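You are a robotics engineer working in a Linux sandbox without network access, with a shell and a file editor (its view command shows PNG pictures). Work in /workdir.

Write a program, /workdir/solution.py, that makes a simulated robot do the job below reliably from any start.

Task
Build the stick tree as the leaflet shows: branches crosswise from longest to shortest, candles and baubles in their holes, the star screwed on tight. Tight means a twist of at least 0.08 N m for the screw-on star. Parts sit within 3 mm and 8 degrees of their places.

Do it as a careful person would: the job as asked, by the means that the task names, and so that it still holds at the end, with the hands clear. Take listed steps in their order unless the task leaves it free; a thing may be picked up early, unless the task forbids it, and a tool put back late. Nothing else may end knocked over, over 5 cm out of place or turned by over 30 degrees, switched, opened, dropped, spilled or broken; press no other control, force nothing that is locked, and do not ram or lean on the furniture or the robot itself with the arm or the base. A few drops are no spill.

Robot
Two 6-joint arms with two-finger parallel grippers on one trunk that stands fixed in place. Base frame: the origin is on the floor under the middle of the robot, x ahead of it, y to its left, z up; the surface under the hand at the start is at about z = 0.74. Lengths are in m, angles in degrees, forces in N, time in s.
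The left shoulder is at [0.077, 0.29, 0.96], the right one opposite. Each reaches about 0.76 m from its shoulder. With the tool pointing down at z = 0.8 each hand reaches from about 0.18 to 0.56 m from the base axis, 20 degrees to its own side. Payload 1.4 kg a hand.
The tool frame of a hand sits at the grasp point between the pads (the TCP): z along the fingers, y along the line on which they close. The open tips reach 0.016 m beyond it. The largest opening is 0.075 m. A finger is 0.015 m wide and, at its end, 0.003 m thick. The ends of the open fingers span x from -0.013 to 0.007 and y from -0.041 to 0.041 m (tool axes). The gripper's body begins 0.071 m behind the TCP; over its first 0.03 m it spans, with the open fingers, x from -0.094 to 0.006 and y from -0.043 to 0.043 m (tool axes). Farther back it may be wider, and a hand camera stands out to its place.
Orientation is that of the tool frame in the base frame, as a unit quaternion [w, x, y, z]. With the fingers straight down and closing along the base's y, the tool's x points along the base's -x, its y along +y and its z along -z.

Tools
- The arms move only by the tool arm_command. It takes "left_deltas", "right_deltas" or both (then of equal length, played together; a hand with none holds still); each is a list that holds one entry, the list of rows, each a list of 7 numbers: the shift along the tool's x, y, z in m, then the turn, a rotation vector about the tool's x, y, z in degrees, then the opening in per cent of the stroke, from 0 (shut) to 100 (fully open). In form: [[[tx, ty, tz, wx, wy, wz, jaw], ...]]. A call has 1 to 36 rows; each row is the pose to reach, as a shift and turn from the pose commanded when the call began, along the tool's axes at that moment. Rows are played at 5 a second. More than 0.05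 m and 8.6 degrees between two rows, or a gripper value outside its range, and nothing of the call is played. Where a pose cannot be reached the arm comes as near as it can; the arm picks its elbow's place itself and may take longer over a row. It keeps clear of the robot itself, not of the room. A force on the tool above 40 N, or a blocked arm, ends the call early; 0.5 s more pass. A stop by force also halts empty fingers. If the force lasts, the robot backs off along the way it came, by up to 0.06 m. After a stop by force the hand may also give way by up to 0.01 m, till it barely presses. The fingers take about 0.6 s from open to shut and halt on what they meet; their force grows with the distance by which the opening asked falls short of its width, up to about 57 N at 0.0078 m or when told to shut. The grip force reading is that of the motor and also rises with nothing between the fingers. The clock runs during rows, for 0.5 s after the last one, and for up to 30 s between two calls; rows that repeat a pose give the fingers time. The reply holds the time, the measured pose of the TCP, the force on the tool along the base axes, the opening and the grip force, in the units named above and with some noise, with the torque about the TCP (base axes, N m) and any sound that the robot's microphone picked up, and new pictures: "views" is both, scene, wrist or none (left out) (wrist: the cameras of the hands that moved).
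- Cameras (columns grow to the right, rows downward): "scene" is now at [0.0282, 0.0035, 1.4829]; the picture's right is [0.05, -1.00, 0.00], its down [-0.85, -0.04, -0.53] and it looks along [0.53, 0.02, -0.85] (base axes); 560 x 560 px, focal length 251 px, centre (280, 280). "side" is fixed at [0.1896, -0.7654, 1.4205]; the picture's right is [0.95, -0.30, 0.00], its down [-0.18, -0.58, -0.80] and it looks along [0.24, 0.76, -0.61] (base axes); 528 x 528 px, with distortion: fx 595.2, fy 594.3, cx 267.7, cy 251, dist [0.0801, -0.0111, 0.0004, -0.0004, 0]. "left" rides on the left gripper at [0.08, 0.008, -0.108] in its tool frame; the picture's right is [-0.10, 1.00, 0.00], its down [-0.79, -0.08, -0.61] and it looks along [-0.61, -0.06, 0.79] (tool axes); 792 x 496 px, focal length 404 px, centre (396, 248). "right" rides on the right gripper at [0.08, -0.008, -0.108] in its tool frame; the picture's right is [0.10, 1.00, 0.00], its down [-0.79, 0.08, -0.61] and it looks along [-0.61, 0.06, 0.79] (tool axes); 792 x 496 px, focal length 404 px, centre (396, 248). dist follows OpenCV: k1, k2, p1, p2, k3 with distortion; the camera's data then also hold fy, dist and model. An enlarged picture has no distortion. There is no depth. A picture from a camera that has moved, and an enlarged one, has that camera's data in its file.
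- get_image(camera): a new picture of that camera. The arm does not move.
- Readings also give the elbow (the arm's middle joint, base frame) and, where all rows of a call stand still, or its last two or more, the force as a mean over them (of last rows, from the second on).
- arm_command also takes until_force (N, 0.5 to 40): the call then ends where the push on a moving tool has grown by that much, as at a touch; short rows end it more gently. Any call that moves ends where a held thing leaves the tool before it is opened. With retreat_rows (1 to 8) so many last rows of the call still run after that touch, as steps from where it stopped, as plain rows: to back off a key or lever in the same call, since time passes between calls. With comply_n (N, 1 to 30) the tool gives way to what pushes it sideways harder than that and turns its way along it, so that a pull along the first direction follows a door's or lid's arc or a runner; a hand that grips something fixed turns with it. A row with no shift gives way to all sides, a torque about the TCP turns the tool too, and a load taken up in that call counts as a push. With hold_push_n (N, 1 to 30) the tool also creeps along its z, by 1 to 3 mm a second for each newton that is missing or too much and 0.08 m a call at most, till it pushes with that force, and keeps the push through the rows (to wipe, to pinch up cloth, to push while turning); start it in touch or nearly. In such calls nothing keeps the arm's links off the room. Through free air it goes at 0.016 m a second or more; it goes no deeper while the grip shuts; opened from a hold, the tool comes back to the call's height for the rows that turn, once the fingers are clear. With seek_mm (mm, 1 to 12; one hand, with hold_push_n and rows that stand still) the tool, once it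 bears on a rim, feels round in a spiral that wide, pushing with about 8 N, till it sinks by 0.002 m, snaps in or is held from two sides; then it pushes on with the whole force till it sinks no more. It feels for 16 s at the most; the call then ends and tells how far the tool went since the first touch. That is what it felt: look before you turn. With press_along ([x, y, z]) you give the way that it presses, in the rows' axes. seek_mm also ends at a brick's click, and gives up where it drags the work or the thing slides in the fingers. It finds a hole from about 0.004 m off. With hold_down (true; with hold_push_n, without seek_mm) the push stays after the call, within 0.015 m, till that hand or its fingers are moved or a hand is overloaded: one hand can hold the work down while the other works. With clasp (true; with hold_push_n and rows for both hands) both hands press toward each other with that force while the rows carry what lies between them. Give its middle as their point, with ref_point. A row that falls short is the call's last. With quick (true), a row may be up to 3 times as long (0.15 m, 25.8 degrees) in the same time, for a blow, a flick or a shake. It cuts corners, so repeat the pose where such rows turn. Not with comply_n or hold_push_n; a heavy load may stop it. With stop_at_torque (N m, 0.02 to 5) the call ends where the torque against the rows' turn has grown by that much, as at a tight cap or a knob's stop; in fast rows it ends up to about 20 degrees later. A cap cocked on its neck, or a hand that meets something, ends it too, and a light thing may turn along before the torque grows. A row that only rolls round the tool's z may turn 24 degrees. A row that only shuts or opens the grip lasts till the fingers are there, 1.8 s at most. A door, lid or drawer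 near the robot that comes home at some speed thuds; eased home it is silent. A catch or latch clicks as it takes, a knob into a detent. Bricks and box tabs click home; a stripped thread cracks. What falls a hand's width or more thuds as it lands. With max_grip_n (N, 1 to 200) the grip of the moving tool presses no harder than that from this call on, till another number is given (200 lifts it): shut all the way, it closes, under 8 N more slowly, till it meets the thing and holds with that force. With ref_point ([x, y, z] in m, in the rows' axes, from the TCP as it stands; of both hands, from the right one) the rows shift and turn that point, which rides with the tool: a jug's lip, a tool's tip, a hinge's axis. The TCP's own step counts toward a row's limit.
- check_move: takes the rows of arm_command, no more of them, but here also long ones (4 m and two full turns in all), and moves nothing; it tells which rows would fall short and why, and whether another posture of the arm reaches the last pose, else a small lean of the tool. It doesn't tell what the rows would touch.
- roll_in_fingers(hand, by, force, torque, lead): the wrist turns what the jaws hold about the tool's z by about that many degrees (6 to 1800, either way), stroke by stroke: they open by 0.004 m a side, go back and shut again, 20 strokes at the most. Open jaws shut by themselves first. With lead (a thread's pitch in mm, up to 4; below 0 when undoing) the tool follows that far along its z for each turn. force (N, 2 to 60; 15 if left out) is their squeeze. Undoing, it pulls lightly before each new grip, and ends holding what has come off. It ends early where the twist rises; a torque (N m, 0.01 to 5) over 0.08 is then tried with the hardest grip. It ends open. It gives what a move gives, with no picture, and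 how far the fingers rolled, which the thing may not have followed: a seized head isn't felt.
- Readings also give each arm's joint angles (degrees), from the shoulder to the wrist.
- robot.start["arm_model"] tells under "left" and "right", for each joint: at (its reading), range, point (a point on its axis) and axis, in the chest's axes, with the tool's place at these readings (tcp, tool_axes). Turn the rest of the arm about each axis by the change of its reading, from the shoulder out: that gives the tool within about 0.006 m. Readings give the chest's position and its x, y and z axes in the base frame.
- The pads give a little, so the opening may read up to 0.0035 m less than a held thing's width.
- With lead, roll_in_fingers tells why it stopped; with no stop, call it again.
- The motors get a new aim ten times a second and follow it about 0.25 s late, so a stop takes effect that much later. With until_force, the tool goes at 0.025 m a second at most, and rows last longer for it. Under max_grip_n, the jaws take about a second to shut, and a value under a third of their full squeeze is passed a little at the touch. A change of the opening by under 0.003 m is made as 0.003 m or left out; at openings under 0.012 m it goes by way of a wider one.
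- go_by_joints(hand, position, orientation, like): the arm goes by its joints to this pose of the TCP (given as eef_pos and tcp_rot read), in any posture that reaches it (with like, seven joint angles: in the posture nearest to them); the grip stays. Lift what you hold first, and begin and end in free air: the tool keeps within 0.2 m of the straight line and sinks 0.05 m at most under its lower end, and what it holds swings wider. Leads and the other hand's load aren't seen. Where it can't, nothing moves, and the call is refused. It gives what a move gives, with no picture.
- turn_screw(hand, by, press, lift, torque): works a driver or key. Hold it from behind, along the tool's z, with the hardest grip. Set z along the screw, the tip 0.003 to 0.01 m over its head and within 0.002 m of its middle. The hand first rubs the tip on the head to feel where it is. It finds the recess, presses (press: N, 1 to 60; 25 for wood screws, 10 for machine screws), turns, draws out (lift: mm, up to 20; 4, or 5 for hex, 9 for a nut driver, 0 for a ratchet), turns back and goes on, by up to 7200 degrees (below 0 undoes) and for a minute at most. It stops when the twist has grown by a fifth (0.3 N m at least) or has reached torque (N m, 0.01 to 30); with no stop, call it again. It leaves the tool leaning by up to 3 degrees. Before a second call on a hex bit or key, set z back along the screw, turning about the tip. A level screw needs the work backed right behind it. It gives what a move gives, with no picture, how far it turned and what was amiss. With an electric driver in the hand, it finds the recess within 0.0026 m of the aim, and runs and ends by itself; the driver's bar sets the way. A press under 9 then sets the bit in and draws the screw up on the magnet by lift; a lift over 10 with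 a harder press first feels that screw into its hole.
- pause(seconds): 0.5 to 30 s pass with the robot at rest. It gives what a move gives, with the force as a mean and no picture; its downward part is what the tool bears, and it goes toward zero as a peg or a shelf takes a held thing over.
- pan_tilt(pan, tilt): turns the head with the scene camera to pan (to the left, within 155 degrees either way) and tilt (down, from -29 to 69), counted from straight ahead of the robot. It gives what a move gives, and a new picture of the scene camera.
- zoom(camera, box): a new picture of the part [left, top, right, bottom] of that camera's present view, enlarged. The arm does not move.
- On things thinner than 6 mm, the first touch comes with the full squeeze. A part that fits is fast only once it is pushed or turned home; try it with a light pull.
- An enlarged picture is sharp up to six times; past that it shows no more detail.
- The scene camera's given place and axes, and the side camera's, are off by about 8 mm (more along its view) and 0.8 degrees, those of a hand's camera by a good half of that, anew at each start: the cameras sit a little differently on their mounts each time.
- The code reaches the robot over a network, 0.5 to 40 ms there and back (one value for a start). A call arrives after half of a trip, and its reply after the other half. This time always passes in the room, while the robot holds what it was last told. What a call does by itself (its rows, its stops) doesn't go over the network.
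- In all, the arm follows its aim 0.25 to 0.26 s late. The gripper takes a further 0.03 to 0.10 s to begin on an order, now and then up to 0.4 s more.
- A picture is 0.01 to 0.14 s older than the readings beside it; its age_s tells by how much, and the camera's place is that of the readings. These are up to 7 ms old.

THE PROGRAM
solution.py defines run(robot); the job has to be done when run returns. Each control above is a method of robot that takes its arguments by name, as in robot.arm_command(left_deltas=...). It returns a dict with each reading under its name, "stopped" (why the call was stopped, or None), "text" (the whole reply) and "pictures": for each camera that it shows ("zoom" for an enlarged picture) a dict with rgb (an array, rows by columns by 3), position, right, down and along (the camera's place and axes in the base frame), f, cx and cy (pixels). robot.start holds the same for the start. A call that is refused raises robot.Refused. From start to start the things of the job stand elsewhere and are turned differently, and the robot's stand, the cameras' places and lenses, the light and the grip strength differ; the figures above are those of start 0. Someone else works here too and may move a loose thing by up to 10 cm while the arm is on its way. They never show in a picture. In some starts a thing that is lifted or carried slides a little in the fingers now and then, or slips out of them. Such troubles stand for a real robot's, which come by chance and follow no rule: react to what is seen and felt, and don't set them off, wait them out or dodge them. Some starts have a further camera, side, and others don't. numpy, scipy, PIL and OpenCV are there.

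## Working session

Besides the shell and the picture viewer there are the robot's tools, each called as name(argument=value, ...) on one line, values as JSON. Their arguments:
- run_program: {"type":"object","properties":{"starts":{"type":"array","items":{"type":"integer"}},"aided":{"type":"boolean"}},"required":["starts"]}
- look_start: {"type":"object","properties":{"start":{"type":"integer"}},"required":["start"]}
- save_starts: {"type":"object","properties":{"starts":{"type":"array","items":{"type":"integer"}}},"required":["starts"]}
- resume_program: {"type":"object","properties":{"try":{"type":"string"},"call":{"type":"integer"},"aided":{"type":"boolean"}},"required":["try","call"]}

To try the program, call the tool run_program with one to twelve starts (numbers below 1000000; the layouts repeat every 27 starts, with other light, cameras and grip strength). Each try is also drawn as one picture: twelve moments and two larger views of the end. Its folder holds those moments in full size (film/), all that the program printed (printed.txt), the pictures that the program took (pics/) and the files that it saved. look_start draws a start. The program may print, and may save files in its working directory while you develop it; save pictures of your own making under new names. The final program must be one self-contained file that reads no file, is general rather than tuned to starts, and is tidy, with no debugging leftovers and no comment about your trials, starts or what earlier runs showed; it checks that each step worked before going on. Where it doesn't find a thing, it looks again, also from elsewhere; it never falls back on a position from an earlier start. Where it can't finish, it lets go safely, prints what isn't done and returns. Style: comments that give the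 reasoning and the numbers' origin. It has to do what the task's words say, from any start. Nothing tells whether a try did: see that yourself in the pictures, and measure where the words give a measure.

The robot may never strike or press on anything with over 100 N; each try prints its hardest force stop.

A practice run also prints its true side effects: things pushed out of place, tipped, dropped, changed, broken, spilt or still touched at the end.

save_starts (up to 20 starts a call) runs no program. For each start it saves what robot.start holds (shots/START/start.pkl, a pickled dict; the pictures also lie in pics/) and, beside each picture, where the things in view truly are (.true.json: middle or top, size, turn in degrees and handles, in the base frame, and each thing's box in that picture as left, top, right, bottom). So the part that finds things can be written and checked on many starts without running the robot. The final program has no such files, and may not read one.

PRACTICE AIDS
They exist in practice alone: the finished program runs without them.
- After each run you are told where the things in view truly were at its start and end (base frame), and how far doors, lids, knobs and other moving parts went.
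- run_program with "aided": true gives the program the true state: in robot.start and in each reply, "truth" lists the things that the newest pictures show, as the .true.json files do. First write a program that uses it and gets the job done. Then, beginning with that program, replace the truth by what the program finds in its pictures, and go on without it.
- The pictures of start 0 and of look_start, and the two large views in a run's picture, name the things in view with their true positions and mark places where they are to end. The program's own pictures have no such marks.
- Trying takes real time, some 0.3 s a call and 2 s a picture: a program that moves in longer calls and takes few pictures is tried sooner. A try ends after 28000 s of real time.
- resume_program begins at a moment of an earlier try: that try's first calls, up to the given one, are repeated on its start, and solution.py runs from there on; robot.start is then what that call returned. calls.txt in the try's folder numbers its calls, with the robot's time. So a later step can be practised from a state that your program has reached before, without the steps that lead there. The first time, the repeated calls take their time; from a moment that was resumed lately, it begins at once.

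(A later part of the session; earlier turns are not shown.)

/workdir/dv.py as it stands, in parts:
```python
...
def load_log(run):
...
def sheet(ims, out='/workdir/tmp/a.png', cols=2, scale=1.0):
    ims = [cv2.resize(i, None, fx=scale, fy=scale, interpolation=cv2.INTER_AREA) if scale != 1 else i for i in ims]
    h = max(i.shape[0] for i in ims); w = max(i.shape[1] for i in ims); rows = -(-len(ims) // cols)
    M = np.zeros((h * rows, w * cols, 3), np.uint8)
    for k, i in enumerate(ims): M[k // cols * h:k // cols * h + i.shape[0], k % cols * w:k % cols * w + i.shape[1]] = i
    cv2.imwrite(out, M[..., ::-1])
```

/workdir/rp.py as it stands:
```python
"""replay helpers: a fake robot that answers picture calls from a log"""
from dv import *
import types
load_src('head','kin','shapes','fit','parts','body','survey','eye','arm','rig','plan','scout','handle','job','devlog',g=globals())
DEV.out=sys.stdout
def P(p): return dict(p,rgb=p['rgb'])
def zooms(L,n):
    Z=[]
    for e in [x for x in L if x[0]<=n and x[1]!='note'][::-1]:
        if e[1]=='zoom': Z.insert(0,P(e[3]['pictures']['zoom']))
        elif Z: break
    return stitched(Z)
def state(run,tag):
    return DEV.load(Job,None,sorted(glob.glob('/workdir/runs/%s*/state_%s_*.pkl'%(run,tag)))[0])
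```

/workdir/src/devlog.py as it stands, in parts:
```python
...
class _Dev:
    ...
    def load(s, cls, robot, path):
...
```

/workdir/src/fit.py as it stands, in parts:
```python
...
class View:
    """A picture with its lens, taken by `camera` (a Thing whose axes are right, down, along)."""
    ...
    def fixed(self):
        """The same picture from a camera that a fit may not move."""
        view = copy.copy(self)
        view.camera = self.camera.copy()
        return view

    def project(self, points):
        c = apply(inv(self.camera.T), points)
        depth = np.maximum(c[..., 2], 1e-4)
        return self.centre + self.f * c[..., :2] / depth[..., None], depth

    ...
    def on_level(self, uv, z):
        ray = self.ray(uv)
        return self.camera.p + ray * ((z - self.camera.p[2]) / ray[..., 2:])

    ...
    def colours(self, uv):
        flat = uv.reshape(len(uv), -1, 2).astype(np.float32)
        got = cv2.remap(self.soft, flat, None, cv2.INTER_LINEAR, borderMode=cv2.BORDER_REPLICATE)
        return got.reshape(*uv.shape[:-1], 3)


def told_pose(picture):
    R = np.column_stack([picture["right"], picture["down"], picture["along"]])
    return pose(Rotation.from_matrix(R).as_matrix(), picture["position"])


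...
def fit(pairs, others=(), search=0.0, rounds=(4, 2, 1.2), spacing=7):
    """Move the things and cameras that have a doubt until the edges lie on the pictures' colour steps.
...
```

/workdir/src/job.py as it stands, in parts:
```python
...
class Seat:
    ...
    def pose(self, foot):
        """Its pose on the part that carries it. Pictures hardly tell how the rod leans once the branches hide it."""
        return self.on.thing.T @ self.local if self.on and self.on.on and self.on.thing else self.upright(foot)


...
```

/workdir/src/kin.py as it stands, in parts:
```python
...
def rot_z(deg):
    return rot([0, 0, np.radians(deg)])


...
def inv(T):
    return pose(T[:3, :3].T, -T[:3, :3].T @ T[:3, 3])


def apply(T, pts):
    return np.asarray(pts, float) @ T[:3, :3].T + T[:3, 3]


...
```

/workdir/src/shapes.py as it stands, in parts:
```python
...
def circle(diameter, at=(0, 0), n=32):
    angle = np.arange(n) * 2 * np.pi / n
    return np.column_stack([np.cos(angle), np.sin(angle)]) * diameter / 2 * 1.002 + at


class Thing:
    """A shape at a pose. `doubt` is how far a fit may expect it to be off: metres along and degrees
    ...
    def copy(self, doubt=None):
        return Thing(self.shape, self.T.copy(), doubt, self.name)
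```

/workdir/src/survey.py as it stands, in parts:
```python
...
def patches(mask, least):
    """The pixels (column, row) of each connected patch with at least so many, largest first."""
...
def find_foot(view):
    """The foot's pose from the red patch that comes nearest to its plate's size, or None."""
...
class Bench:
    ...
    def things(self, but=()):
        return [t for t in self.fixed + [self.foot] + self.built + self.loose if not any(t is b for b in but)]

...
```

```bash
cd /workdir && cat src/fit.py | sed -n 1,270p
```

```text
# ---------------------------------------------------------------- fitting shapes to pictures


def paint_match(rgb, paint):
    """How well colours (0-255) suit a paint, from 0 to 1. The limits are wide, as the colour cast differs."""
    r, g, b = (rgb[..., i].astype(np.float32) + 4 for i in range(3))

    def above(x, low, high):
        return np.clip((x - low) / (high - low), 0, 1)

    if paint == "green":
        return above(g / np.maximum(r, b), 1.15, 1.35)
    if paint == "red":
        return above(r / g, 1.5, 1.9) * above(b / g, 0.6, 0.8)
    if paint == "brown":
        return above(r / g, 1.02, 1.15) * above(-r / g, -4.0, -3.0)
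    if paint == "wood":
        return above(r / b, 1.15, 1.4) * above(r / g, 0.9, 1.0) * above(-r / g, -2.2, -1.8)
    if paint == "white":
        return above(np.minimum(np.minimum(r, g), b) / np.maximum(r, g), 0.4, 0.6) * above(g, 25, 50)
    if paint in ("yellow", "brass"):
        return np.maximum(above(g / b, 1.3, 1.7), above(g, 200, 240)) * above(r / g, 0.8, 0.9) * above(-r / g, -2.2, -1.8)
    if paint == "flame":
        return above(r / g, 1.2, 1.5) * above(g / b, 1.1, 1.5)
    if paint == "black":
        return above(-np.maximum(r, g), -170, -110)
    return np.ones_like(r)


class View:
    """A picture with its lens, taken by `camera` (a Thing whose axes are right, down, along)."""

    def __init__(self, picture, camera):
        self.rgb, self.camera = picture["rgb"], camera
        self.f, self.centre = picture["f"], np.array([picture["cx"], picture["cy"]]) - 0.5
        self.size = np.array(self.rgb.shape[1::-1])
        self.soft = cv2.GaussianBlur(self.rgb.astype(np.float32), (0, 0), 0.7)

    def fixed(self):
        """The same picture from a camera that a fit may not move."""
        view = copy.copy(self)
        view.camera = self.camera.copy()
        return view

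    def project(self, points):
        c = apply(inv(self.camera.T), points)
        depth = np.maximum(c[..., 2], 1e-4)
        return self.centre + self.f * c[..., :2] / depth[..., None], depth

    def pixels(self, length, at):
        return int(min(150, length * self.f / max(0.05, np.linalg.norm(at - self.camera.p))))

    def ray(self, uv):
        xy = (np.asarray(uv, float) - self.centre) / self.f
        return np.concatenate([xy, np.ones_like(xy[..., :1])], -1) @ self.camera.T[:3, :3].T

    def on_level(self, uv, z):
        ray = self.ray(uv)
        return self.camera.p + ray * ((z - self.camera.p[2]) / ray[..., 2:])

    def inside(self, uv, margin=3):
        return ((uv >= margin) & (uv < self.size - 1 - margin)).all(-1)

    def shows(self, thing):
        """Whether any of a thing may be in the picture."""
        centre, radius = thing.shape.bounds
        uv, depth = self.project(apply(thing.T, centre))
        margin = radius * self.f * 1.5 / depth
        return bool(((uv > -margin) & (uv < self.size + margin)).all())

    def colours(self, uv):
        flat = uv.reshape(len(uv), -1, 2).astype(np.float32)
        got = cv2.remap(self.soft, flat, None, cv2.INTER_LINEAR, borderMode=cv2.BORDER_REPLICATE)
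        return got.reshape(*uv.shape[:-1], 3)


def told_pose(picture):
    R = np.column_stack([picture["right"], picture["down"], picture["along"]])
    return pose(Rotation.from_matrix(R).as_matrix(), picture["position"])


def hidden(eye, points, things, margin):
    """Which points lie behind one of the things. The last millimetre of each sight line is let off."""
    sight = eye - points
    points = points + 0.001 * sight / np.linalg.norm(sight, axis=1, keepdims=True)
    mask = np.zeros(len(points), bool)
    if not len(points):
        return mask
    # Only a thing whose bounding ball meets the cone round the sight lines needs the full test.
    far = np.linalg.norm(sight, axis=1)
    axis = unit(-sight.mean(0))
    cone = math.acos(min(1.0, (-sight @ axis / far).min()))
    for thing in things:
        centre, radius = thing.shape.bounds
        to = thing.T[:3, :3] @ centre + thing.T[:3, 3] - eye
        apart = math.sqrt(to @ to)
        if apart > radius and (apart - radius > far.max() or
                               math.acos(max(-1.0, min(1.0, to @ axis / apart))) > cone + math.asin(radius / apart)):
            continue
        back = inv(thing.T)
        mask |= thing.shape.hides(apply(back, eye), apply(back, points), getattr(thing, "margin", margin))
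    return mask


class Trace:
    """The edge points of one thing in one view, with the colour steps found across them."""

    def __init__(self, view, thing, others, reach, spacing):
        self.view, self.thing = view, thing
        eye = view.camera.p
        t = thing.shape.outline_points(apply(inv(thing.T), eye), spacing / view.f)
        points = apply(thing.T, t[:, :3])
        uv, depth = view.project(points)
        keep = view.inside(uv) & (depth > 0.03)
        self.expected = int(keep.sum())
        keep[keep] = ~hidden(eye, points[keep], [thing], -0.0003)
        keep[keep] = ~hidden(eye, points[keep], [o for o in others if o is not thing], -0.0002)
        t, points, uv = t[keep], points[keep], uv[keep]
        self.local, self.weight, self.uv, self.n = t[:, :3], t[:, 11], uv, len(t)
        self.steps = np.arange(-reach, reach + 1)
        if not self.n:
            return
        R = thing.T[:3, :3]
        tangent = view.project(points + 1e-4 * t[:, 3:6] @ R.T)[0] - uv
        tangent /= np.linalg.norm(tangent, axis=1, keepdims=True) + 1e-12
        normal = tangent[:, ::-1] * (1, -1)
        inward = view.project(points + 1e-4 * t[:, 6:9] @ R.T)[0] - uv
        self.normal = normal * np.where((normal * inward).sum(1) < 0, -1, 1)[:, None]
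        across = np.arange(-reach - 3, reach + 4)[None, :, None, None] * self.normal[:, None, None]
        along = np.array([-1.5, 0, 1.5])[None, None, :, None] * tangent[:, None, None]
        rgb = view.colours(uv[:, None, None] + across + along).mean(2)
        # The root evens out steps in bright and in dark places.
        tone = np.sqrt(rgb + 6)
        step = tone[:, 4:-2] - tone[:, 2:-4]
        self.slope = np.linalg.norm(rgb[:, 4:-2] - rgb[:, 2:-4], axis=2)
        strength = np.linalg.norm(step, axis=2) + np.linalg.norm(step - step.mean(2, keepdims=True), axis=2)
        match = np.ones_like(strength)
        for paint in np.unique(t[:, 9]).astype(int):
            rows = t[:, 9] == paint
            match[rows] = paint_match(rgb[rows, 6:], PAINTS[paint])
        rim = t[:, 10] == RIM
        match[rim] *= step[rim].sum(2) > 0
        self.strength = np.clip(strength - 0.15, 0, None) * match
        self.score = self.strength / (self.strength + 1.0)

    def best_shift(self, spread):
        """The shift in the picture at which most points lie on a step, and their mean score there."""
        reach = self.steps[-1]
        stride = max(1, reach // 20)
        grid = np.arange(-(reach // stride), reach // stride + 1) * stride
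        shifts = np.stack(np.meshgrid(grid, grid), -1).reshape(-1, 2)
        shifts = shifts[np.linalg.norm(shifts, axis=1) <= reach]
        score = ndimage.gaussian_filter1d(ndimage.maximum_filter1d(self.score, 2 * (spread // 2) + stride, axis=1),
                                          max(0.5, spread / 2), axis=1)
        index = np.rint(self.normal @ shifts.T).astype(int) + reach
        votes = self.weight @ np.take_along_axis(score, index, 1) / self.weight.sum()
        best = np.argmax(votes * (1 - 0.15 * (shifts ** 2).sum(1) / reach ** 2))
        return shifts[best], votes[best]

    def pick(self, width, shift=(0, 0)):
        """Take for each point the best step near where it is expected, to a fraction of a pixel."""
        off = self.steps - (self.normal @ shift)[:, None]
        peak = np.zeros_like(self.score, bool)
        peak[:, 1:-1] = (self.slope[:, 1:-1] >= self.slope[:, :-2]) & (self.slope[:, 1:-1] > self.slope[:, 2:])
        merit = self.score * peak * np.exp(-0.5 * (off / width) ** 2) * (abs(off) < 2.5 * width)
        k = np.clip(merit.argmax(1), 1, len(self.steps) - 2)
        i = np.arange(self.n)
        a, b, c = self.slope[i, k - 1], self.slope[i, k], self.slope[i, k + 1]
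        fraction = np.clip(0.5 * (c - a) / np.maximum(2 * b - a - c, 1e-6), -0.5, 0.5)
        self.found = (self.uv * self.normal).sum(1) + self.steps[k] + fraction
        self.trust = self.weight * np.clip(2 * self.score[i, k], 0, 1) * (merit[i, k] > 0.01)

    def misfit(self):
        """Pixels by which each point misses its step, and their change with a move of the point (base axes)."""
        view = self.view
        points = apply(self.thing.T, self.local)
        uv, depth = view.project(points)
        slant = ((uv - view.centre) * self.normal).sum(1)
        rate = np.column_stack([self.normal * view.f, -slant]) / depth[:, None] @ view.camera.T[:3, :3].T
        return (uv * self.normal).sum(1) - self.found, rate, points

    def agreement(self, within=1.5):
        """The share of the points that lie on a clear step."""
        if not self.n:
            return 0.0
        return float((self.trust * (abs(self.misfit()[0]) < within)).sum() / self.weight.sum())


def doubt_matrix(doubt):
    if isinstance(doubt, np.ndarray):
        return doubt
    return np.diag(np.concatenate([np.broadcast_to(doubt[0], 3), np.radians(np.broadcast_to(doubt[1], 3))]) ** 2)


def surprise(thing, before):
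    """The square of how far a fit has moved a thing, measured by its doubt and 1.5 mm or degrees more."""
    moved = difference(thing.T, before)
    return float(moved @ np.linalg.solve(doubt_matrix(thing.doubt) + doubt_matrix((0.0015, 1.5)), moved))


def leeway(view, thing):
    """How far (m) the doubts let a thing lie from its expected place in a view."""
    far = np.linalg.norm(thing.p - view.camera.p)
    movers = [(thing, 0.03)] + ([] if thing.carrier is view.camera else [(view.camera, far), (thing.carrier, 0.15)])
    spreads = [(np.diag(doubt_matrix(x.doubt)), lever) for x, lever in movers if x and x.doubt is not None]
    return min(0.03, 2.5 * math.sqrt(sum(v[:3].max() + v[3:].max() * lever ** 2 for v, lever in spreads)))


def fit(pairs, others=(), search=0.0, rounds=(4, 2, 1.2), spacing=7):
    """Move the things and cameras that have a doubt until the edges lie on the pictures' colour steps.

    `pairs` are (view, thing); `search` (m; None: as the doubts allow) is how far each may be off at first, and
    `rounds` the pixels within which a step is sought after that. All that moved gets its remaining
    `covariance`. Returns the traces."""
    things = list({id(t): t for _, t in pairs}.values())
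    blockers = things + [o for o in others if not any(o is t for t in things)]
    free = list({id(x): x for v, t in pairs for x in (v.camera, t, t.carrier) if x and x.doubt is not None}.values())
    slot = {id(x): slice(6 * i, 6 * i + 6) for i, x in enumerate(free)}
    prior = {id(x): x.T.copy() for x in free}
    stiffness = [np.linalg.inv(doubt_matrix(x.doubt)) for x in free]
    traces, H = [], np.eye(6 * len(free))
    for turn, width in enumerate(rounds):
        traces = []
        for view, thing in pairs:
            wide = 0 if turn else leeway(view, thing) if search is None else search
            trace = Trace(view, thing, blockers, int(2.5 * width) + 2 + view.pixels(wide, thing.p), spacing)
            if trace.n:
                trace.pick(width, trace.best_shift(int(width))[0] if wide else (0, 0))
            traces.append(trace)
        for inner in range(5 if free else 0):
            H, g = np.zeros((6 * len(free),) * 2), np.zeros(6 * len(free))
            for x, K in zip(free, stiffness):
                s = slot[id(x)]
                H[s, s] += K
                g[s] += K @ difference(x.T, prior[id(x)])
            for trace in traces:
                camera, carrier = trace.view.camera, trace.thing.carrier
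                movers = [(trace.thing, 1)] + ([] if carrier is camera else [(carrier, 1), (camera, -1)])
                movers = [(x, sign) for x, sign in movers if id(x) in slot]
                if not trace.n or not movers:
                    continue
                miss, rate, points = trace.misfit()
                scale = max(0.5 * width, 0.6) if inner > 1 else max(width, np.median(abs(miss)))
                # Neighbouring points share their errors, so each counts as good to 1 px only.
                w = trace.trust / (1 + (miss / scale) ** 2)
                J = np.hstack([sign * np.hstack([rate, cross(points - x.p, rate)]) for x, sign in movers])
                index = np.r_[tuple(slot[id(x)] for x, _ in movers)]
                H[np.ix_(index, index)] += J.T @ (J * w[:, None])
                g[index] += J.T @ (w * miss)
            move = -np.linalg.solve(H, g)
            for x in free:
                d, old = move[slot[id(x)]], x.T
                x.T = pose(rot(d[3:]) @ old[:3, :3], old[:3, 3] + d[:3])
                for rider in (t for t in blockers if t.carrier is x):
                    rider.T = x.T @ inv(old) @ rider.T
                    if id(rider) in prior:
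                        prior[id(rider)] = x.T @ inv(old) @ prior[id(rider)]
    covariance = np.linalg.inv(H)
    for x in free:
        x.covariance = covariance[slot[id(x)], slot[id(x)]]
    return traces
```

```bash
cd /workdir && sed -n 40,75p runs/023_start12/dev.txt | cut -c1-260; python lk.py 023_start12 1 2 64 71 79 86
```

```text
[44] endangered star [ 0.603 -0.108  0.757] True
[44] shift star right [ 0.603 -0.108  0.757] [ 0.41  -0.216  0.757] 
[46] travel right 25 rows, miss [-0.4 -1.1 -1.1] [-0.11  0.02 -0.17 -0.    0.06  0.18] None
[47] pick star score 0.93 seen 88 moved 0.0037 0.5 up -0.03
[49] pick star score 0.96 seen 97 moved 0.0003 0.2 up -0.03
[50]    settle [ 2.6  1.  -1.5] back [-0.5  0.3  1.8]
[51]    settle [-1.7  0.3 -1.1] back 
[52]    settle [-0.4  0.3 -0.9] back 
[52] at grip [-0.4  0.3 -0.9] opening 0.059 asked 0.058800000000000005
[53] gripped 0.0536 0.0548
[55]    held star 0.92 None [ 0.5  0.3 -0.6  0.1  3.7 -8.8]
[55] lifted 0.91 124 grip off [-0.1  0.2 -0.   1.   5.4 -8.4]
[56] travel right 20 rows, miss [ 1.2 -0.3 -0.4] [-0.06  0.15  0.26 -0.04 -0.02  0.11] star
[57]    held star 0.93 None [0.  0.  0.2 1.4 2.3 1. ]
[57] carried star score 0.94 slid 0.0002 0.3 cost 1.6 play 0.008
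[62] put down star score 0.94 off 0.0029 2.9 
[62] endangered bauble [ 0.461 -0.124  0.754] True
[62] shift bauble right [ 0.461 -0.124  0.754] [ 0.563 -0.33   0.751] rack
[63] travel right 13 rows, miss [-0.4 -0.4 -0.2] [-0.09 -0.01  0.04  0.23  0.14 -0.14] None
[64] pick bauble score 0.66 seen 18 moved 0.0303 139.7 up 0.30
[64] TROUBLE the bauble lies otherwise than it seemed
[66] travel right 11 rows, miss [-0.3  1.2 -0.9] [ 0.19 -0.08 -0.3  -0.08  0.05 -0.06] None
[69] survey [('branch 1', [0.306, 0.002, 0.759]), ('branch 4', [0.467, 0.392, 0.759]), ('branch 5', [0.322, 0.224, 0.759]), ('branch 7', [0.295, -0.188, 0.759]), ('branch 3', [0.379, -0.262, 0.759]), ('branch 2', [0.5, -0.262, 0.759]), ('branch 8', [0.54, 0.41
[69] endangered bauble [ 0.463 -0.122  0.752] True
[69] shift bauble right [ 0.463 -0.122  0.752] [ 0.563 -0.33   0.751] rack
[70] travel right 14 rows, miss [-0.   0.1  0.7] [-0.05 -0.03  0.2   0.28  0.19 -0.24] None
[71] pick bauble score 0.27 seen 25 moved 0.0386 122.5 up 0.31
[71] TROUBLE the bauble is not where it was
[73] travel right 14 rows, miss [ 0.8  0.4 -0.5] [ 0.13 -0.16 -0.23 -0.33  0.11  0.16] None
[76] survey [('branch 1', [0.306, 0.002, 0.759]), ('branch 4', [0.467, 0.392, 0.759]), ('branch 5', [0.322, 0.224, 0.759]), ('branch 7', [0.294, -0.188, 0.759]), ('branch 3', [0.38, -0.262, 0.759]), ('branch 2', [0.5, -0.262, 0.759]), ('branch 8', [0.54, 0.41,
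[76] endangered bauble [0.551 0.036 0.752] True
[76] shift bauble left [0.551 0.036 0.752] [0.32  0.366 0.752] 
[78] travel left 28 rows, miss [-0.7  1.7 -2.8] [ 0.04  0.03 -0.57 -0.37  0.22  0.06] None
[79] pick bauble score 0.29 seen 25 moved 0.0414 121.8 up 0.31
[79] TROUBLE the bauble is not where it was
[81] travel left 18 rows, miss [ 0.3 -0.1  0.6] [ 0.04  0.27  0.38  0.35 -0.14 -0.08] None
```

View /workdir/tmp/a.png

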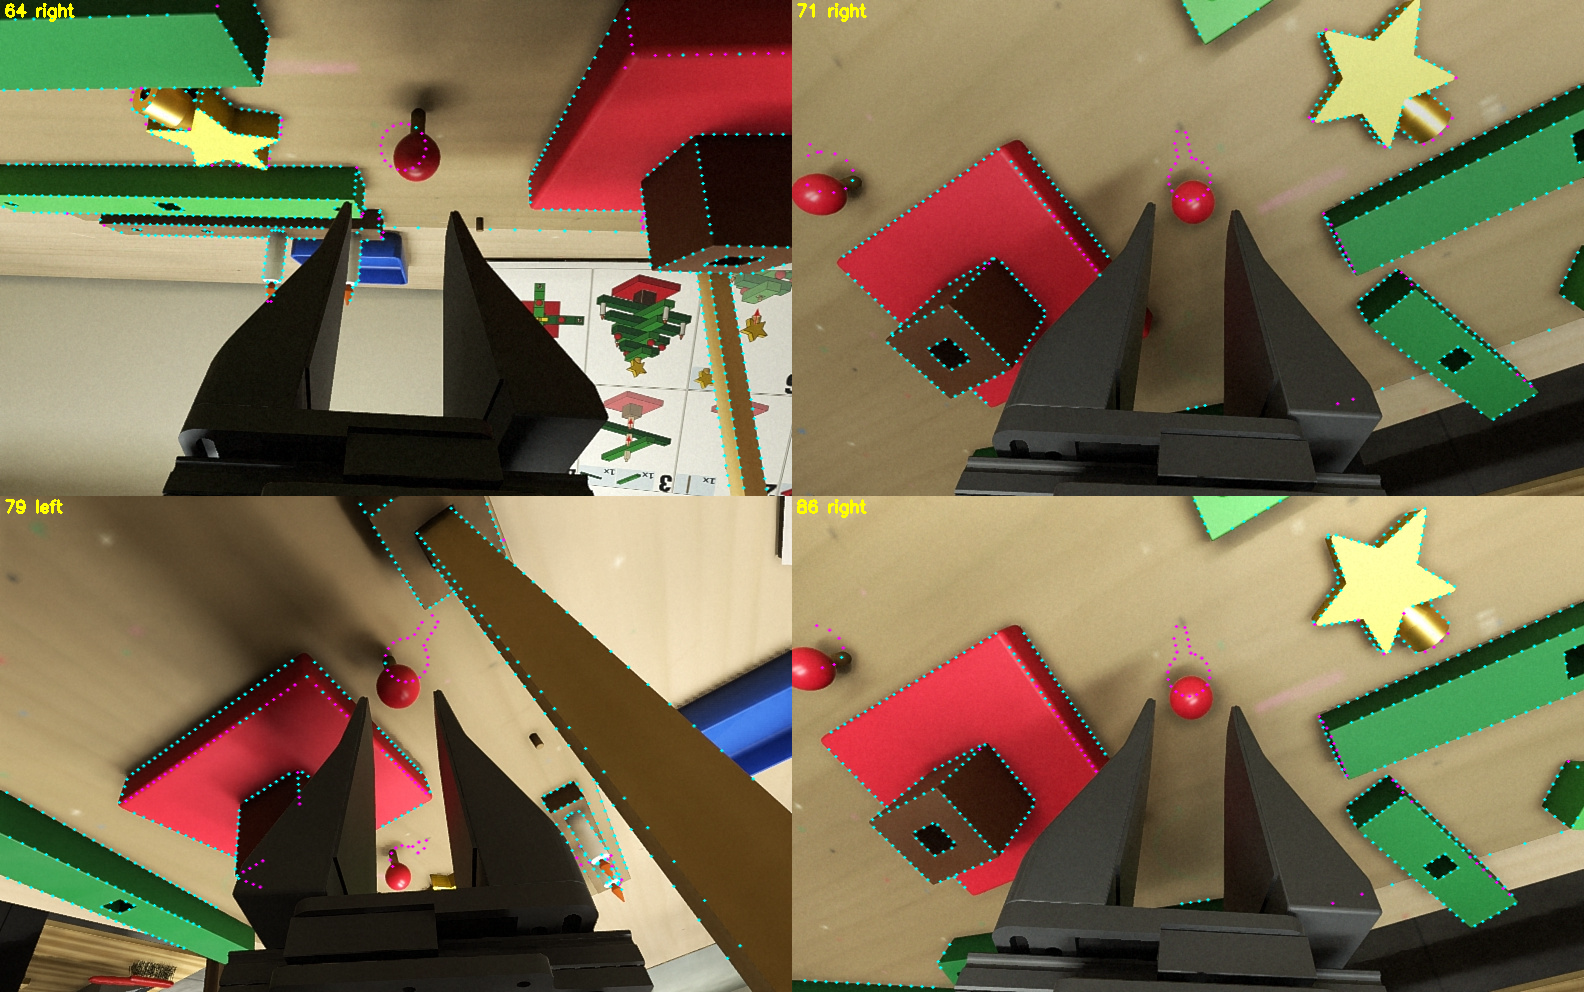

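```bash
cd /workdir && export OMP_NUM_THREADS=1 && cat > t60.py <<'E'
from rp import *
ims=[]
for s,tag in ((18,'awake'),(9,'awake'),(0,'awake')):
    L=load_log('023_start%d'%s); job=state('023_start%d'%s,tag)
    n=[e[0] for e in L if e[1]=='zoom'][0]+8
    v=View(zooms(L,n),job.head)
    tr=fit([(v.fixed(),t.copy()) for t in job.bench.loose],job.bench.things(),0,(1.5,),4)
    im=v.rgb.copy()
    for t in tr:
        if t.thing.name in('bauble','star'):
            for p in t.uv: cv2.circle(im,(int(p[0]),int(p[1])),0,(0,255,255),-1)
    print(im.shape); ims.append(im)
sheet(ims,cols=1)
E
python t60.py; sed -n '/^def surroundings/,/^def /p;/^def fixtures/,/^def /p;/^def resting/,/^def /p;/^def robot_stand/,/^def /p' src/parts.py; grep -n "FOUND\|NUDGED\|SEATED\|TOUCHED\|SLID\|DRIFT" src/parts.py; grep -n -i "bauble" src/parts.py
```

```text
(560, 1141, 3)
(560, 1592, 3)
(560, 1361, 3)
def resting(name):
    """A turn in which a part rests on a level top, and how high its origin is then."""
    tilt = np.radians(72)  # a bauble lies on its ball and the end of its stem
    return {"rod": (LYING, ROD_WIDTH / 2), "candle": (LYING, CANDLE_WIDTH / 2),
            "bauble": (rot([0, tilt, 0]), BALL_RADIUS - BALL_CENTRE * math.cos(tilt)),
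            "star": (LYING @ rot_z(90), SLEEVE_WIDTH / 2)}.get(name, (np.eye(3), BRANCH_HEIGHT / 2))


def fixtures(frame):
def fixtures(frame):
    """The rod's holder, the racks and the board, in the frame of the place where the foot is set out."""
    def at(x, y):
        return frame @ pose(None, (x, y, 0))

    rack = block_shape(0.027, 0.205, RACK_HEIGHT, RACK_HOLES)
    board = Shape().prism(oblong(0.319, 0.800), -BOARD_HEIGHT, 0, "wood", low=None).box((0.319, 0.800), -0.03, 0)
    return [Thing(block_shape(0.032, 0.036, 0.0297), at(0.125, 0.075), name="holder"),
            Thing(rack, at(0.1233, 0.2477), name="rack"), Thing(rack, at(0.1233, -0.2477), name="rack"),
            Thing(board, at(-0.0105, 0), name="board")]


def surroundings(frame):
def surroundings(frame):
    """What the arms have to keep off besides the kit: the table, the peg, the leaflet, the tray and the walls."""
    s = Shape().box((1.2, 3.0), -0.3, -BOARD_HEIGHT, (0.385, 0)).post(0.006, -0.003, 0.009, (0.123, -0.075))
    s.box((0.25, 0.46), 0, 0.12, (0.39, 0.197)).box((0.2, 0.46), 0, 0.28, (0.43, 0.197))
    s.box((0.13, 0.11), -0.02, 0.02, (0.25, -0.185))
    s.box((0.2, 3.0), 0, 1.0, (0.57, 0)).box((3.0, 0.2), -0.5, 1.0, (0, 0.75))
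    return Thing(s, frame, name="room")


def robot_stand():
def robot_stand():
    """The plate that the arms stand on, and the post of the head."""
    s = Shape().box((0.26, 0.94), 0.82, 0.895, (0.035, 0)).post(0.09, 0.85, 1.6).post(0.2, 1.4, 1.62, (0.02, 0))
    s.lump(list(itertools.product((-0.095, 0.168), (-0.47, 0.47), (0.82, 0.895))))
    return Thing(s, np.eye(4), name="stand")
15:SLEEVE_WIDTH, SLEEVE_SLIDE, STAR_SEAT = 0.016, 0.0042, 0.0014  # its way over the stud to the thread; its last height over the top branch
93:FOUND = ((0.01, 0.01, 0.004), (6, 6, 10))
94:FOUND_LYING = ((0.01, 0.01, 0.001), (2, 2, 10))
95:SEATED = ((0.001, 0.001, 0.0005), (1, 1, 2))
96:NUDGED = (0.001, 1)
97:TOUCHED = ((0.002, 0.002, 0.001), (1.5, 1.5, 2.5))  # the play in the holes lets the parts of the tree shift so far
98:DRIFT = (0.0003, 0.3)  # added after each look, so that old pictures fade
99:FLAT_DRIFT = ((0.0003, 0.0003, 0.00001), (0.002, 0.002, 0.3))
100:SLID = ((0.002, 0.002, 0.0001), (0.02, 0.02, 1.5))  # the foot, once the tree has been touched
103:def part(name, T, doubt=FOUND):
6:ORNAMENT_ON = {0: "candle", 1: "candle", 4: "bauble", 5: "bauble"}  # by the branch's level, as on the leaflet
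67:def bauble_shape():
88:SHAPES = {"foot": foot_shape(), "rod": rod_shape(), "candle": candle_shape(), "bauble": bauble_shape(), "star": star_shape()}
112:    tilt = np.radians(72)  # a bauble lies on its ball and the end of its stem
114:            "bauble": (rot([0, tilt, 0]), BALL_RADIUS - BALL_CENTRE * math.cos(tilt)),
```

View /workdir/tmp/a.png

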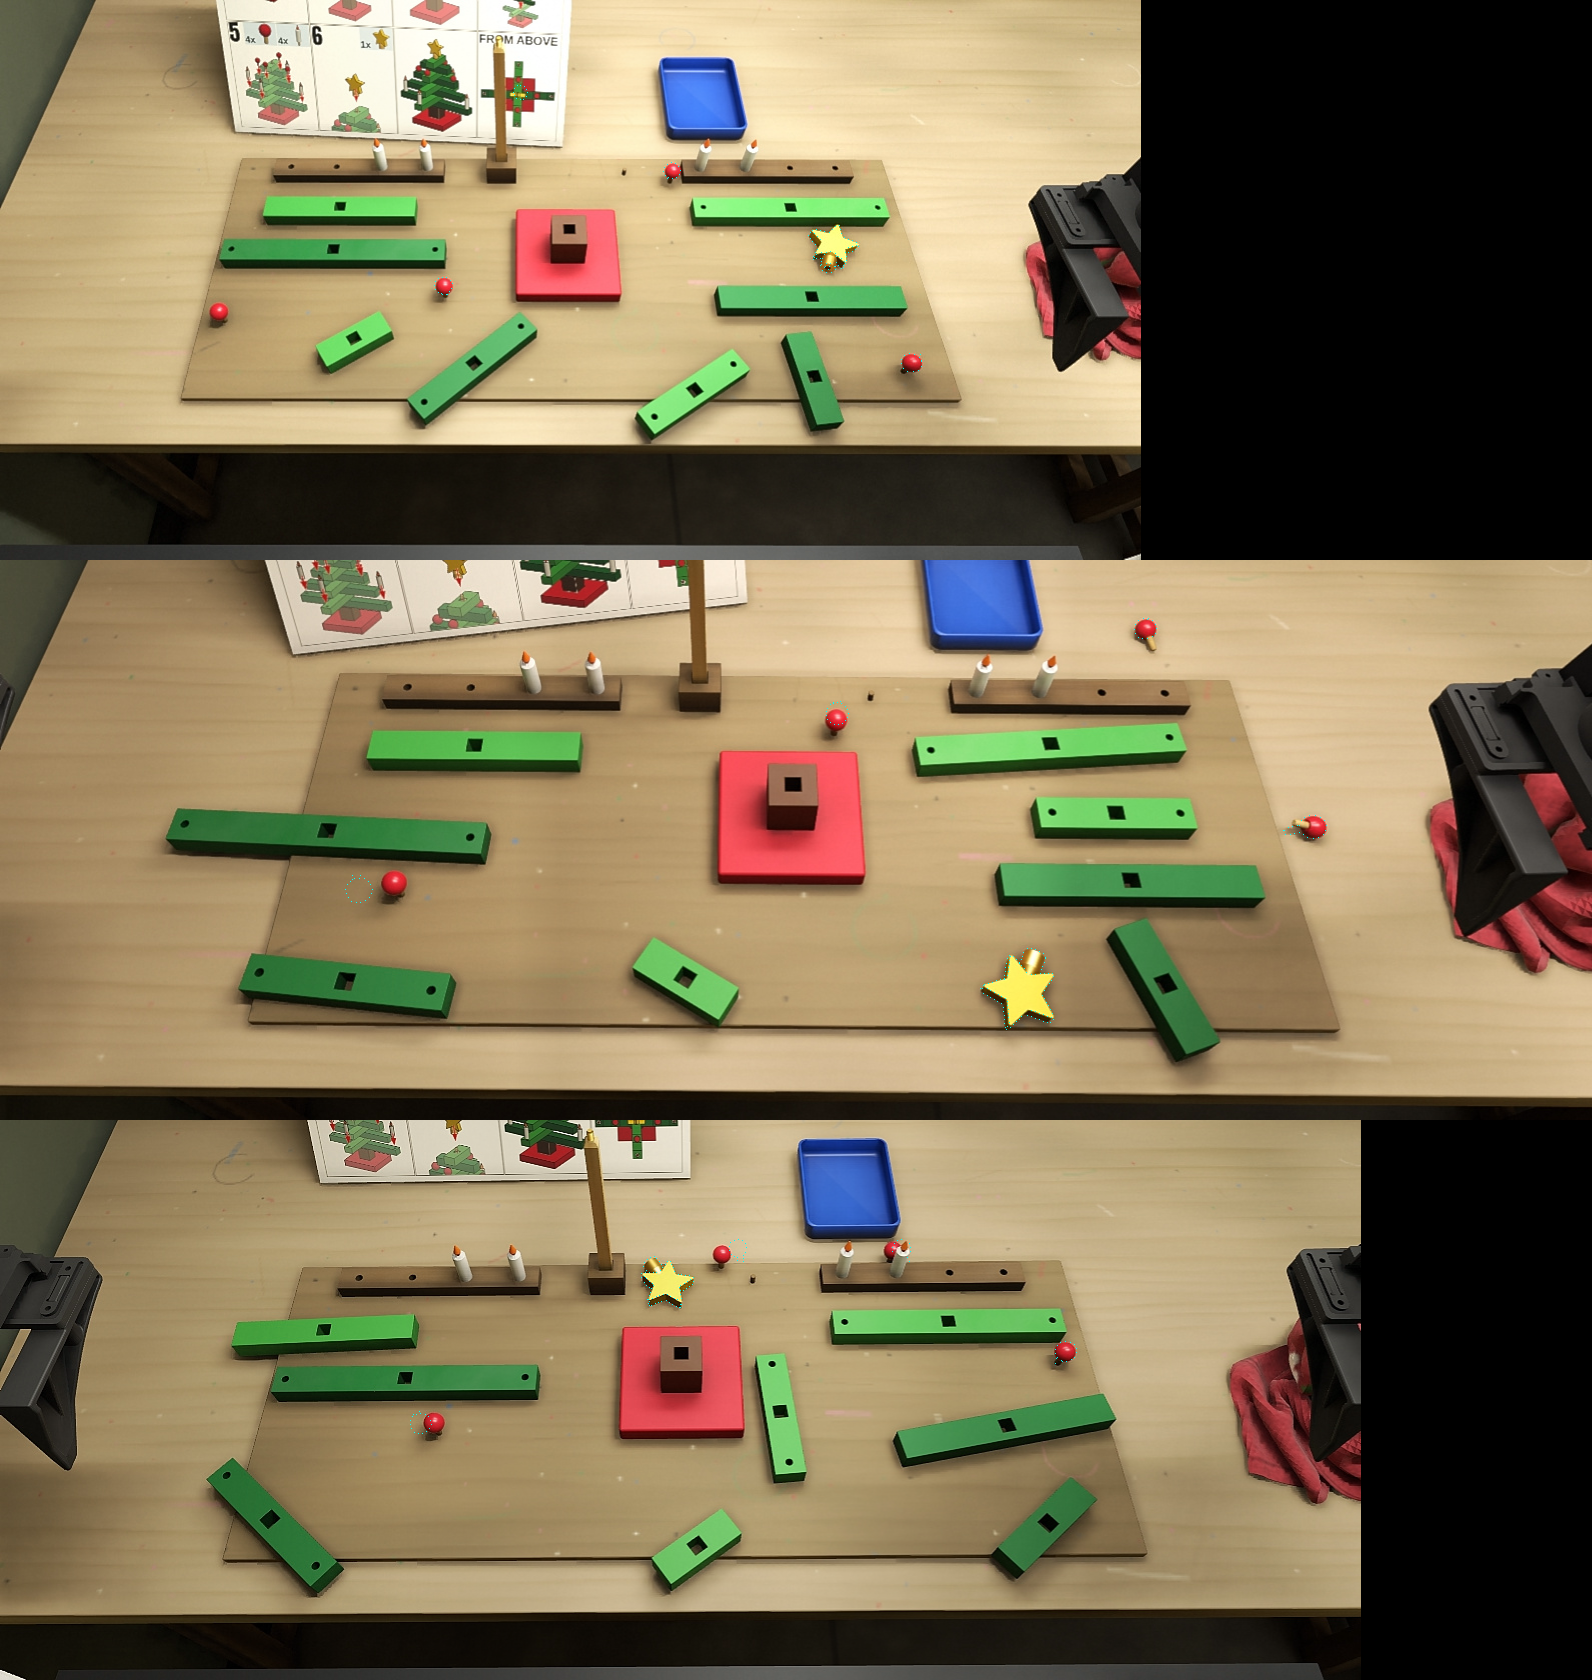

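```bash
cd /workdir && export OMP_NUM_THREADS=1 && cat > t61.py <<'E'
from rp import *
ims=[]
for s in range(0,31):
    st=pickle.load(open('shots/%d/start.pkl'%s,'rb')); p=st['pictures']['scene']
    v=View(p,Thing(None,told_pose(p)))
    # top view
    xs=np.arange(1.0,0.15,-0.004); ys=np.arange(0.7,-0.75,-0.004)
    G=np.stack(np.broadcast_arrays(xs[:,None],ys[None,:],0.74),-1)
    uv=v.project(G)[0].astype(np.float32)
    im=cv2.remap(p['rgb'],uv,None,cv2.INTER_LINEAR)
    cv2.putText(im,str(s),(4,16),0,0.55,(255,255,0),2)
    ims.append(im)
sheet(ims[:28],cols=4)
E
python t61.py
```

```text
(no output)
```

View /workdir/tmp/a.png

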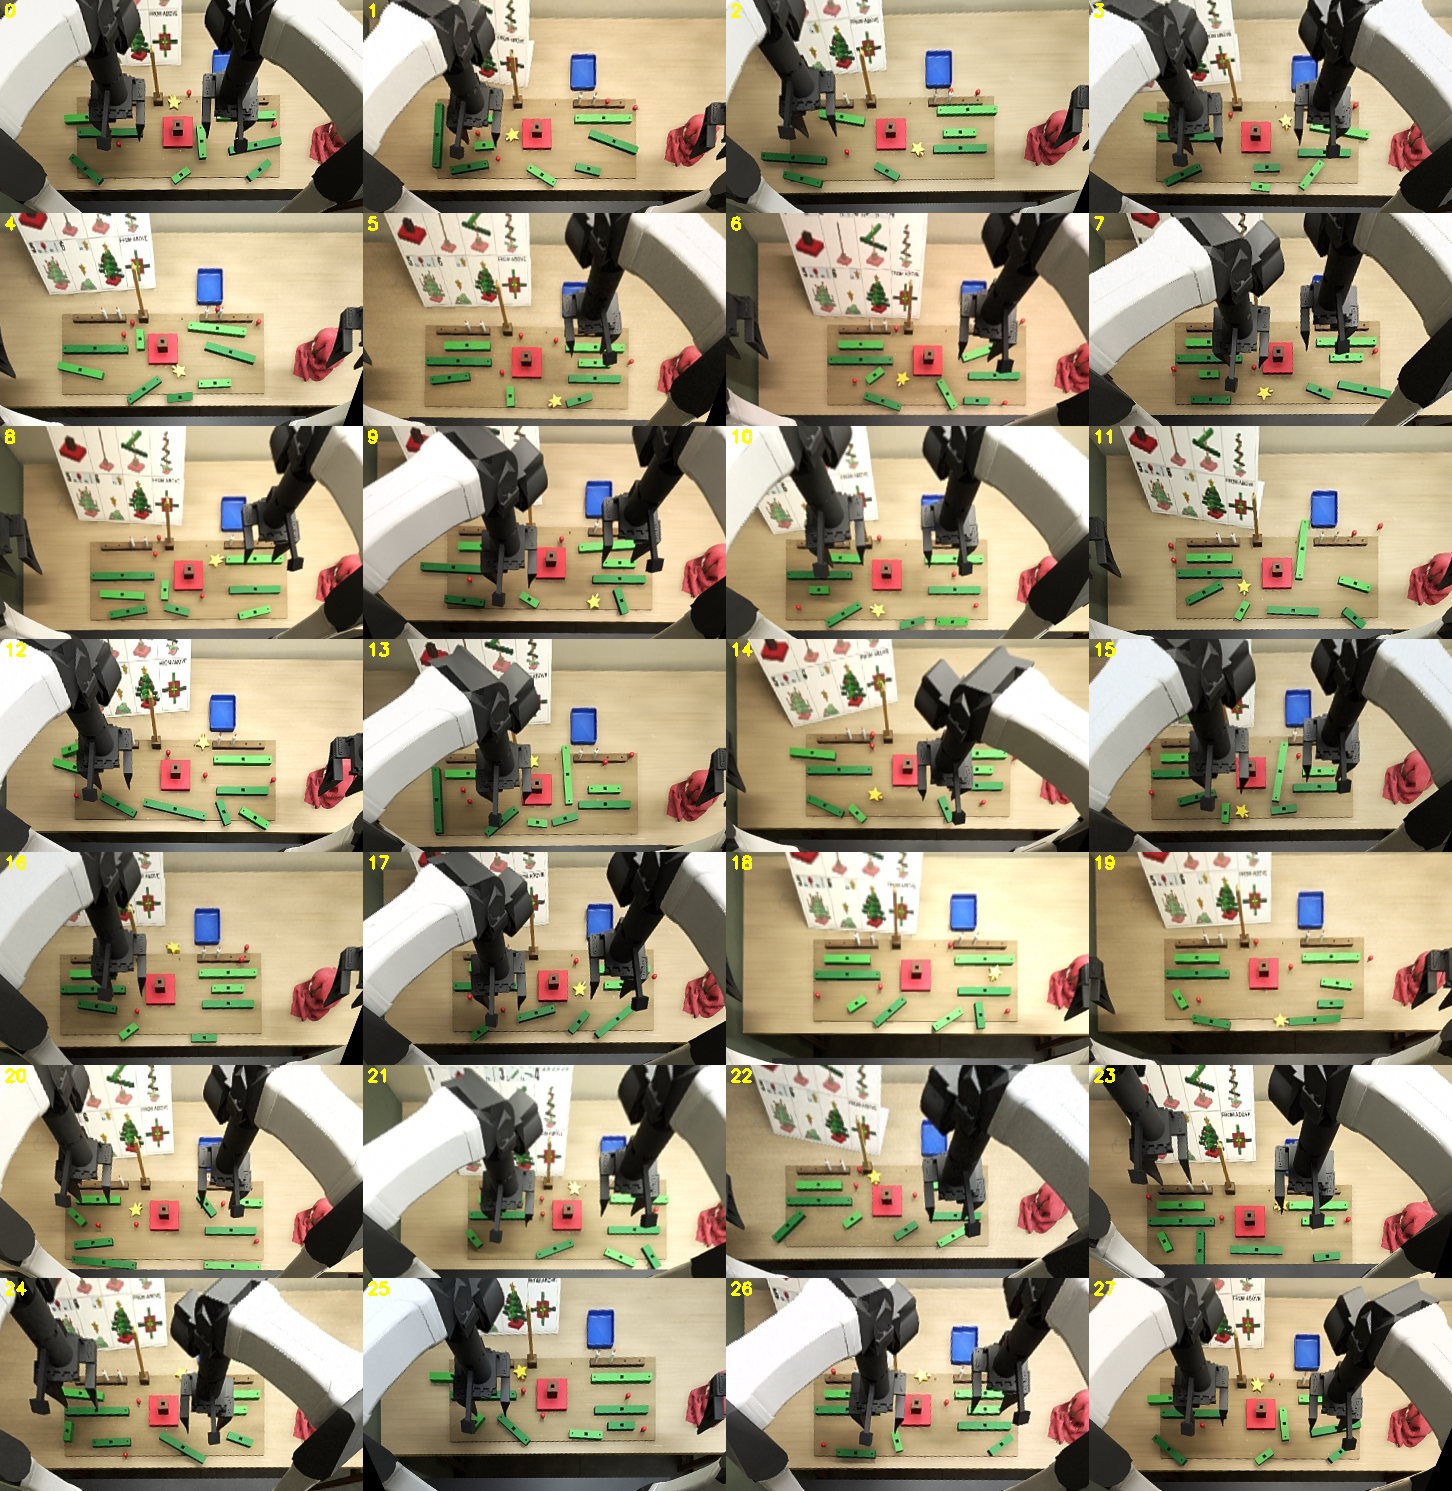

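```bash
cd /workdir && export OMP_NUM_THREADS=1 && cat > t62.py <<'E'
from rp import *
from scipy.optimize import least_squares
ims=[]
for s in (4,5,8,11,18,19,22,14):
    st=pickle.load(open('shots/%d/start.pkl'%s,'rb')); p=st['pictures']['scene']
    v=View(p,Thing(None,told_pose(p))); F=find_foot(v)
    w=(v.soft[...,2]+4)/(v.soft[...,0]+4)
    G=apply(F,[(x,y,-0.009) for x in np.arange(.17,.33,.01) for y in np.arange(-0.5,-0.3,.01)])
    tb=np.median(v.colours(v.project(G)[0][None])[0],0)
    m=(w>1.13*tb[2]/tb[0])&(v.soft[...,2]>0.9*tb[2])
    best=max(patches(m,500),key=lambda px:-np.linalg.norm(apply(inv(F),v.on_level(px.mean(0),0.86))[:2]-(0.28,0.2)))
    hull=cv2.convexHull(best.astype(np.int32))
    for e in np.arange(1,20,.5):
        c=cv2.approxPolyDP(hull,e,True)[:,0]
        if len(c)<=4: break
    im=p['rgb'].copy(); cv2.polylines(im,[c],True,(255,0,255),1); ims.append(im[:300,60:400])
    if len(c)!=4: continue
    c=c[np.argsort(c[:,1])]; top=c[:2][np.argsort(c[:2,0])]; bot=c[2:][np.argsort(c[2:,0])]
    def res(x):
        T=F@pose(rot_z(x[2]),(x[0],x[1],-0.009)); W,H,a=x[3:]
        P=[(H*np.sin(a),W/2,H*np.cos(a)),(H*np.sin(a),-W/2,H*np.cos(a)),(0,W/2,0),(0,-W/2,0)]
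        return (v.project(apply(T,P))[0]-np.vstack([top,bot])).ravel()
    r=least_squares(res,[.22,.2,0,.42,.3,.3]); print(s,r.x,np.degrees(r.x[5]),r.cost,tb)
    if 'side' in st['pictures']: ims.append(st['pictures']['side']['rgb'][:300,188:])
sheet(ims,cols=4)
E
python t62.py; sed -n 1,110p src/shapes.py
```

```text
4 [0.2551 0.2423 5.1134 0.4208 0.2957 0.5272] 30.20659947748003 0.09002743890754955 [249.9631 231.708  191.4825]
5 [0.2422 0.201  0.784  0.4256 0.3004 0.5383] 30.84414163512337 1.8609566678458018 [232.3437 208.3408 163.4827]
8 [ 0.1984 -0.1784  6.2643  0.087   0.1003  1.2274] 70.32249741828701 0.6923337730088703 [64.1322 61.1765 55.9986]
11 [  0.2702   0.3006 -11.3355   0.4257   0.2599   0.6474] 37.092778234704205 68.6610948878083 [232.7313 217.4038 179.6599]
18 [  0.2482   0.1026 -11.9964   0.2282   0.3503  -0.1302] -7.460582982252552 15.146075873209611 [254.6447 254.5162 213.4898]
19 [ 0.2659  0.2025 -2.5299  0.4393  0.2664  0.6948] 39.809113348918096 51.303782591379225 [245.1648 225.5477 184.3179]
22 [  0.2542   0.2373 -12.2204   0.4214   0.2954   0.5224] 29.929308014698847 0.2136020351544563 [89.4237 84.1708 70.9605]
14 [  0.0669  -0.8828 -25.8632   0.0343  14.9637   2.2591] 129.4350320394491 532.7859339550322 [165.0025 159.5132 144.8633]
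# ---------------------------------------------------------------- shapes, as the cameras see them


class Shape:
    """Edges to look for in a picture, convex lumps that hide what lies behind them, and solids to keep off."""

    def __init__(self):
        self.rows, self.balls, self.lumps, self.corners, self.solids = [], [], [], [], []
        self.beads = np.zeros((0, 4))
        self._table = None

    @cached_property
    def bounds(self):
        """The middle and radius of a ball round all the lumps."""
        points = np.vstack(self.corners or [np.zeros(3)])
        centre = (points.min(0) + points.max(0)) / 2
        return centre, np.linalg.norm(points - centre, axis=1).max() + 0.002

    @cached_property
    def volume(self):
        return sum(8 * np.prod(half + radius) for _, half, radius in self.solids)

    def box(self, size, z0, z1, at=(0, 0), frame=None, radius=0.0):
        """A solid box whose edges are rounded by `radius`. Small ones are also filled with beads (x, y, z,
        radius), which stand for the thing while a hand moves it."""
        T = (np.eye(4) if frame is None else frame) @ pose(None, (*at, (z0 + z1) / 2))
        half = np.array([*size, z1 - z0]) / 2
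        self.solids.append((T, np.maximum(half - radius, 0), radius))
        if half.max() < 0.15:
            r = radius or min(half.min(), 0.005)
            lines = [np.linspace(r - h, h - r, 1 + int(np.ceil((h - r) / max(r, 0.006) - 1e-6))) for h in half]
            beads = apply(T, list(itertools.product(*lines)))
            self.beads = np.vstack([self.beads, np.column_stack([beads, np.full(len(beads), r)])])
        return self

    def post(self, width, z0, z1, at=(0, 0)):
        return self.box((width, width), z0, z1, at, radius=min(width, z1 - z0) / 2)

    def edge(self, a, b, n1, n2, paint, kind="sharp", radius=0.0, weight=1.0):
        """An outward edge between faces n1 and n2. A smooth one shows only as an outline; a rim has a
        dark hole on the side of n2; a seam is where the face n1 runs into another thing."""
        self.rows.append((*a, *b, *n1, *n2, PAINTS.index(paint), KINDS.index(kind), radius, weight))

    def lump(self, points):
        self.corners.append(np.asarray(points, float))
        self.lumps.append(np.unique(ConvexHull(self.corners[-1]).equations.round(7), axis=0))
        return self

    def prism(self, outline, z0, z1, paint, taper=1.0, smooth=False, radius=0.0, low="sharp", high="sharp",
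              low_weight=1.0, end_weight=1.0, convex=True, frame=None):
        """An outline (anticlockwise) drawn up from z0 to z1 and scaled by `taper` on the way."""
        F = np.eye(4) if frame is None else frame
        outline = np.asarray(outline, float)
        lo = apply(F, np.column_stack([outline, np.full(len(outline), z0)]))
        hi = apply(F, np.column_stack([outline * taper, np.full(len(outline), z1)]))
        normals = cross(np.roll(lo, -1, 0) - lo, hi - lo)
        normals /= np.linalg.norm(normals, axis=1, keepdims=True)
        up = F[:3, 2]
        for i, n in enumerate(normals):
            j = (i + 1) % len(normals)
            if cross(n, normals[j]) @ up > 0:
                self.edge(lo[j], hi[j], n, normals[j], paint, "smooth" if smooth else "sharp", radius)
            weight = end_weight if abs(n[0]) > 0.99 else 1.0
            if high:
                self.edge(hi[i], hi[j], n, up, paint, high, radius, weight)
            if low:
                self.edge(lo[i], lo[j], n, -up, paint, low, radius * (low == "sharp"), weight * low_weight)
        if convex:
            step = max(1, len(lo) // 8)
            self.lump(np.vstack([lo[::step], hi[::step]]))
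        return self

    def hole(self, outline, z, paint, up=1.0, weight=1.0):
        points = np.column_stack([outline, np.full(len(outline), z)])
        for a, b in zip(points, np.roll(points, -1, 0)):
            self.edge(a, b, UP * up, unit(cross(UP, b - a)), paint, "rim", weight=weight)
        return self

    def ball(self, centre, r, paint):
        self.balls.append((np.asarray(centre, float), r, PAINTS.index(paint)))
        corners = [p for p in itertools.product((-1, 0, 1), repeat=3) if any(p)]
        return self.lump([centre + r * unit(p) for p in corners])

    def outline_points(self, eye, spacing):
        """Points on the edges that face a camera at `eye`, `spacing` (an angle) apart: their places,
        directions, the way into the painted face, their paint, kind and weight."""
        out = []
        if self.rows:
            if self._table is None:
                self._table = np.array(self.rows)
            t = self._table
            a, b, n1, n2, kind = t[:, 0:3], t[:, 3:6], t[:, 6:9], t[:, 9:12], t[:, 13]
            sight = eye - (a + b) / 2
            far = np.linalg.norm(sight, axis=1)
            sight = sight / far[:, None]
            f1, f2 = (n1 * sight).sum(1), (n2 * sight).sum(1)
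            border = (f1 > 0) != (f2 > 0)
            shown = np.select([kind == SMOOTH, kind == RIM, kind == SEAM],
                              [border, f1 > 0.05, f1 > 0.05], border | (np.minimum(f1, f2) > 0.04))
            along = b - a
            length = np.linalg.norm(along, axis=1)
            along = along / length[:, None]
            across = cross(along, sight)
            seen = np.linalg.norm(across, axis=1)
            across = across / np.maximum(seen, 1e-9)[:, None]
            first = (f1 > 0) | (kind == RIM)
            front, back = np.where(first[:, None], n1, n2), np.where(first[:, None], n2, n1)
            into = -(back - front * (front * back).sum(1, keepdims=True))
            across *= np.where((across * into).sum(1) < 0, -1.0, 1.0)[:, None]
            # A rounded edge lies inside the sharp corner that its faces would make.
```

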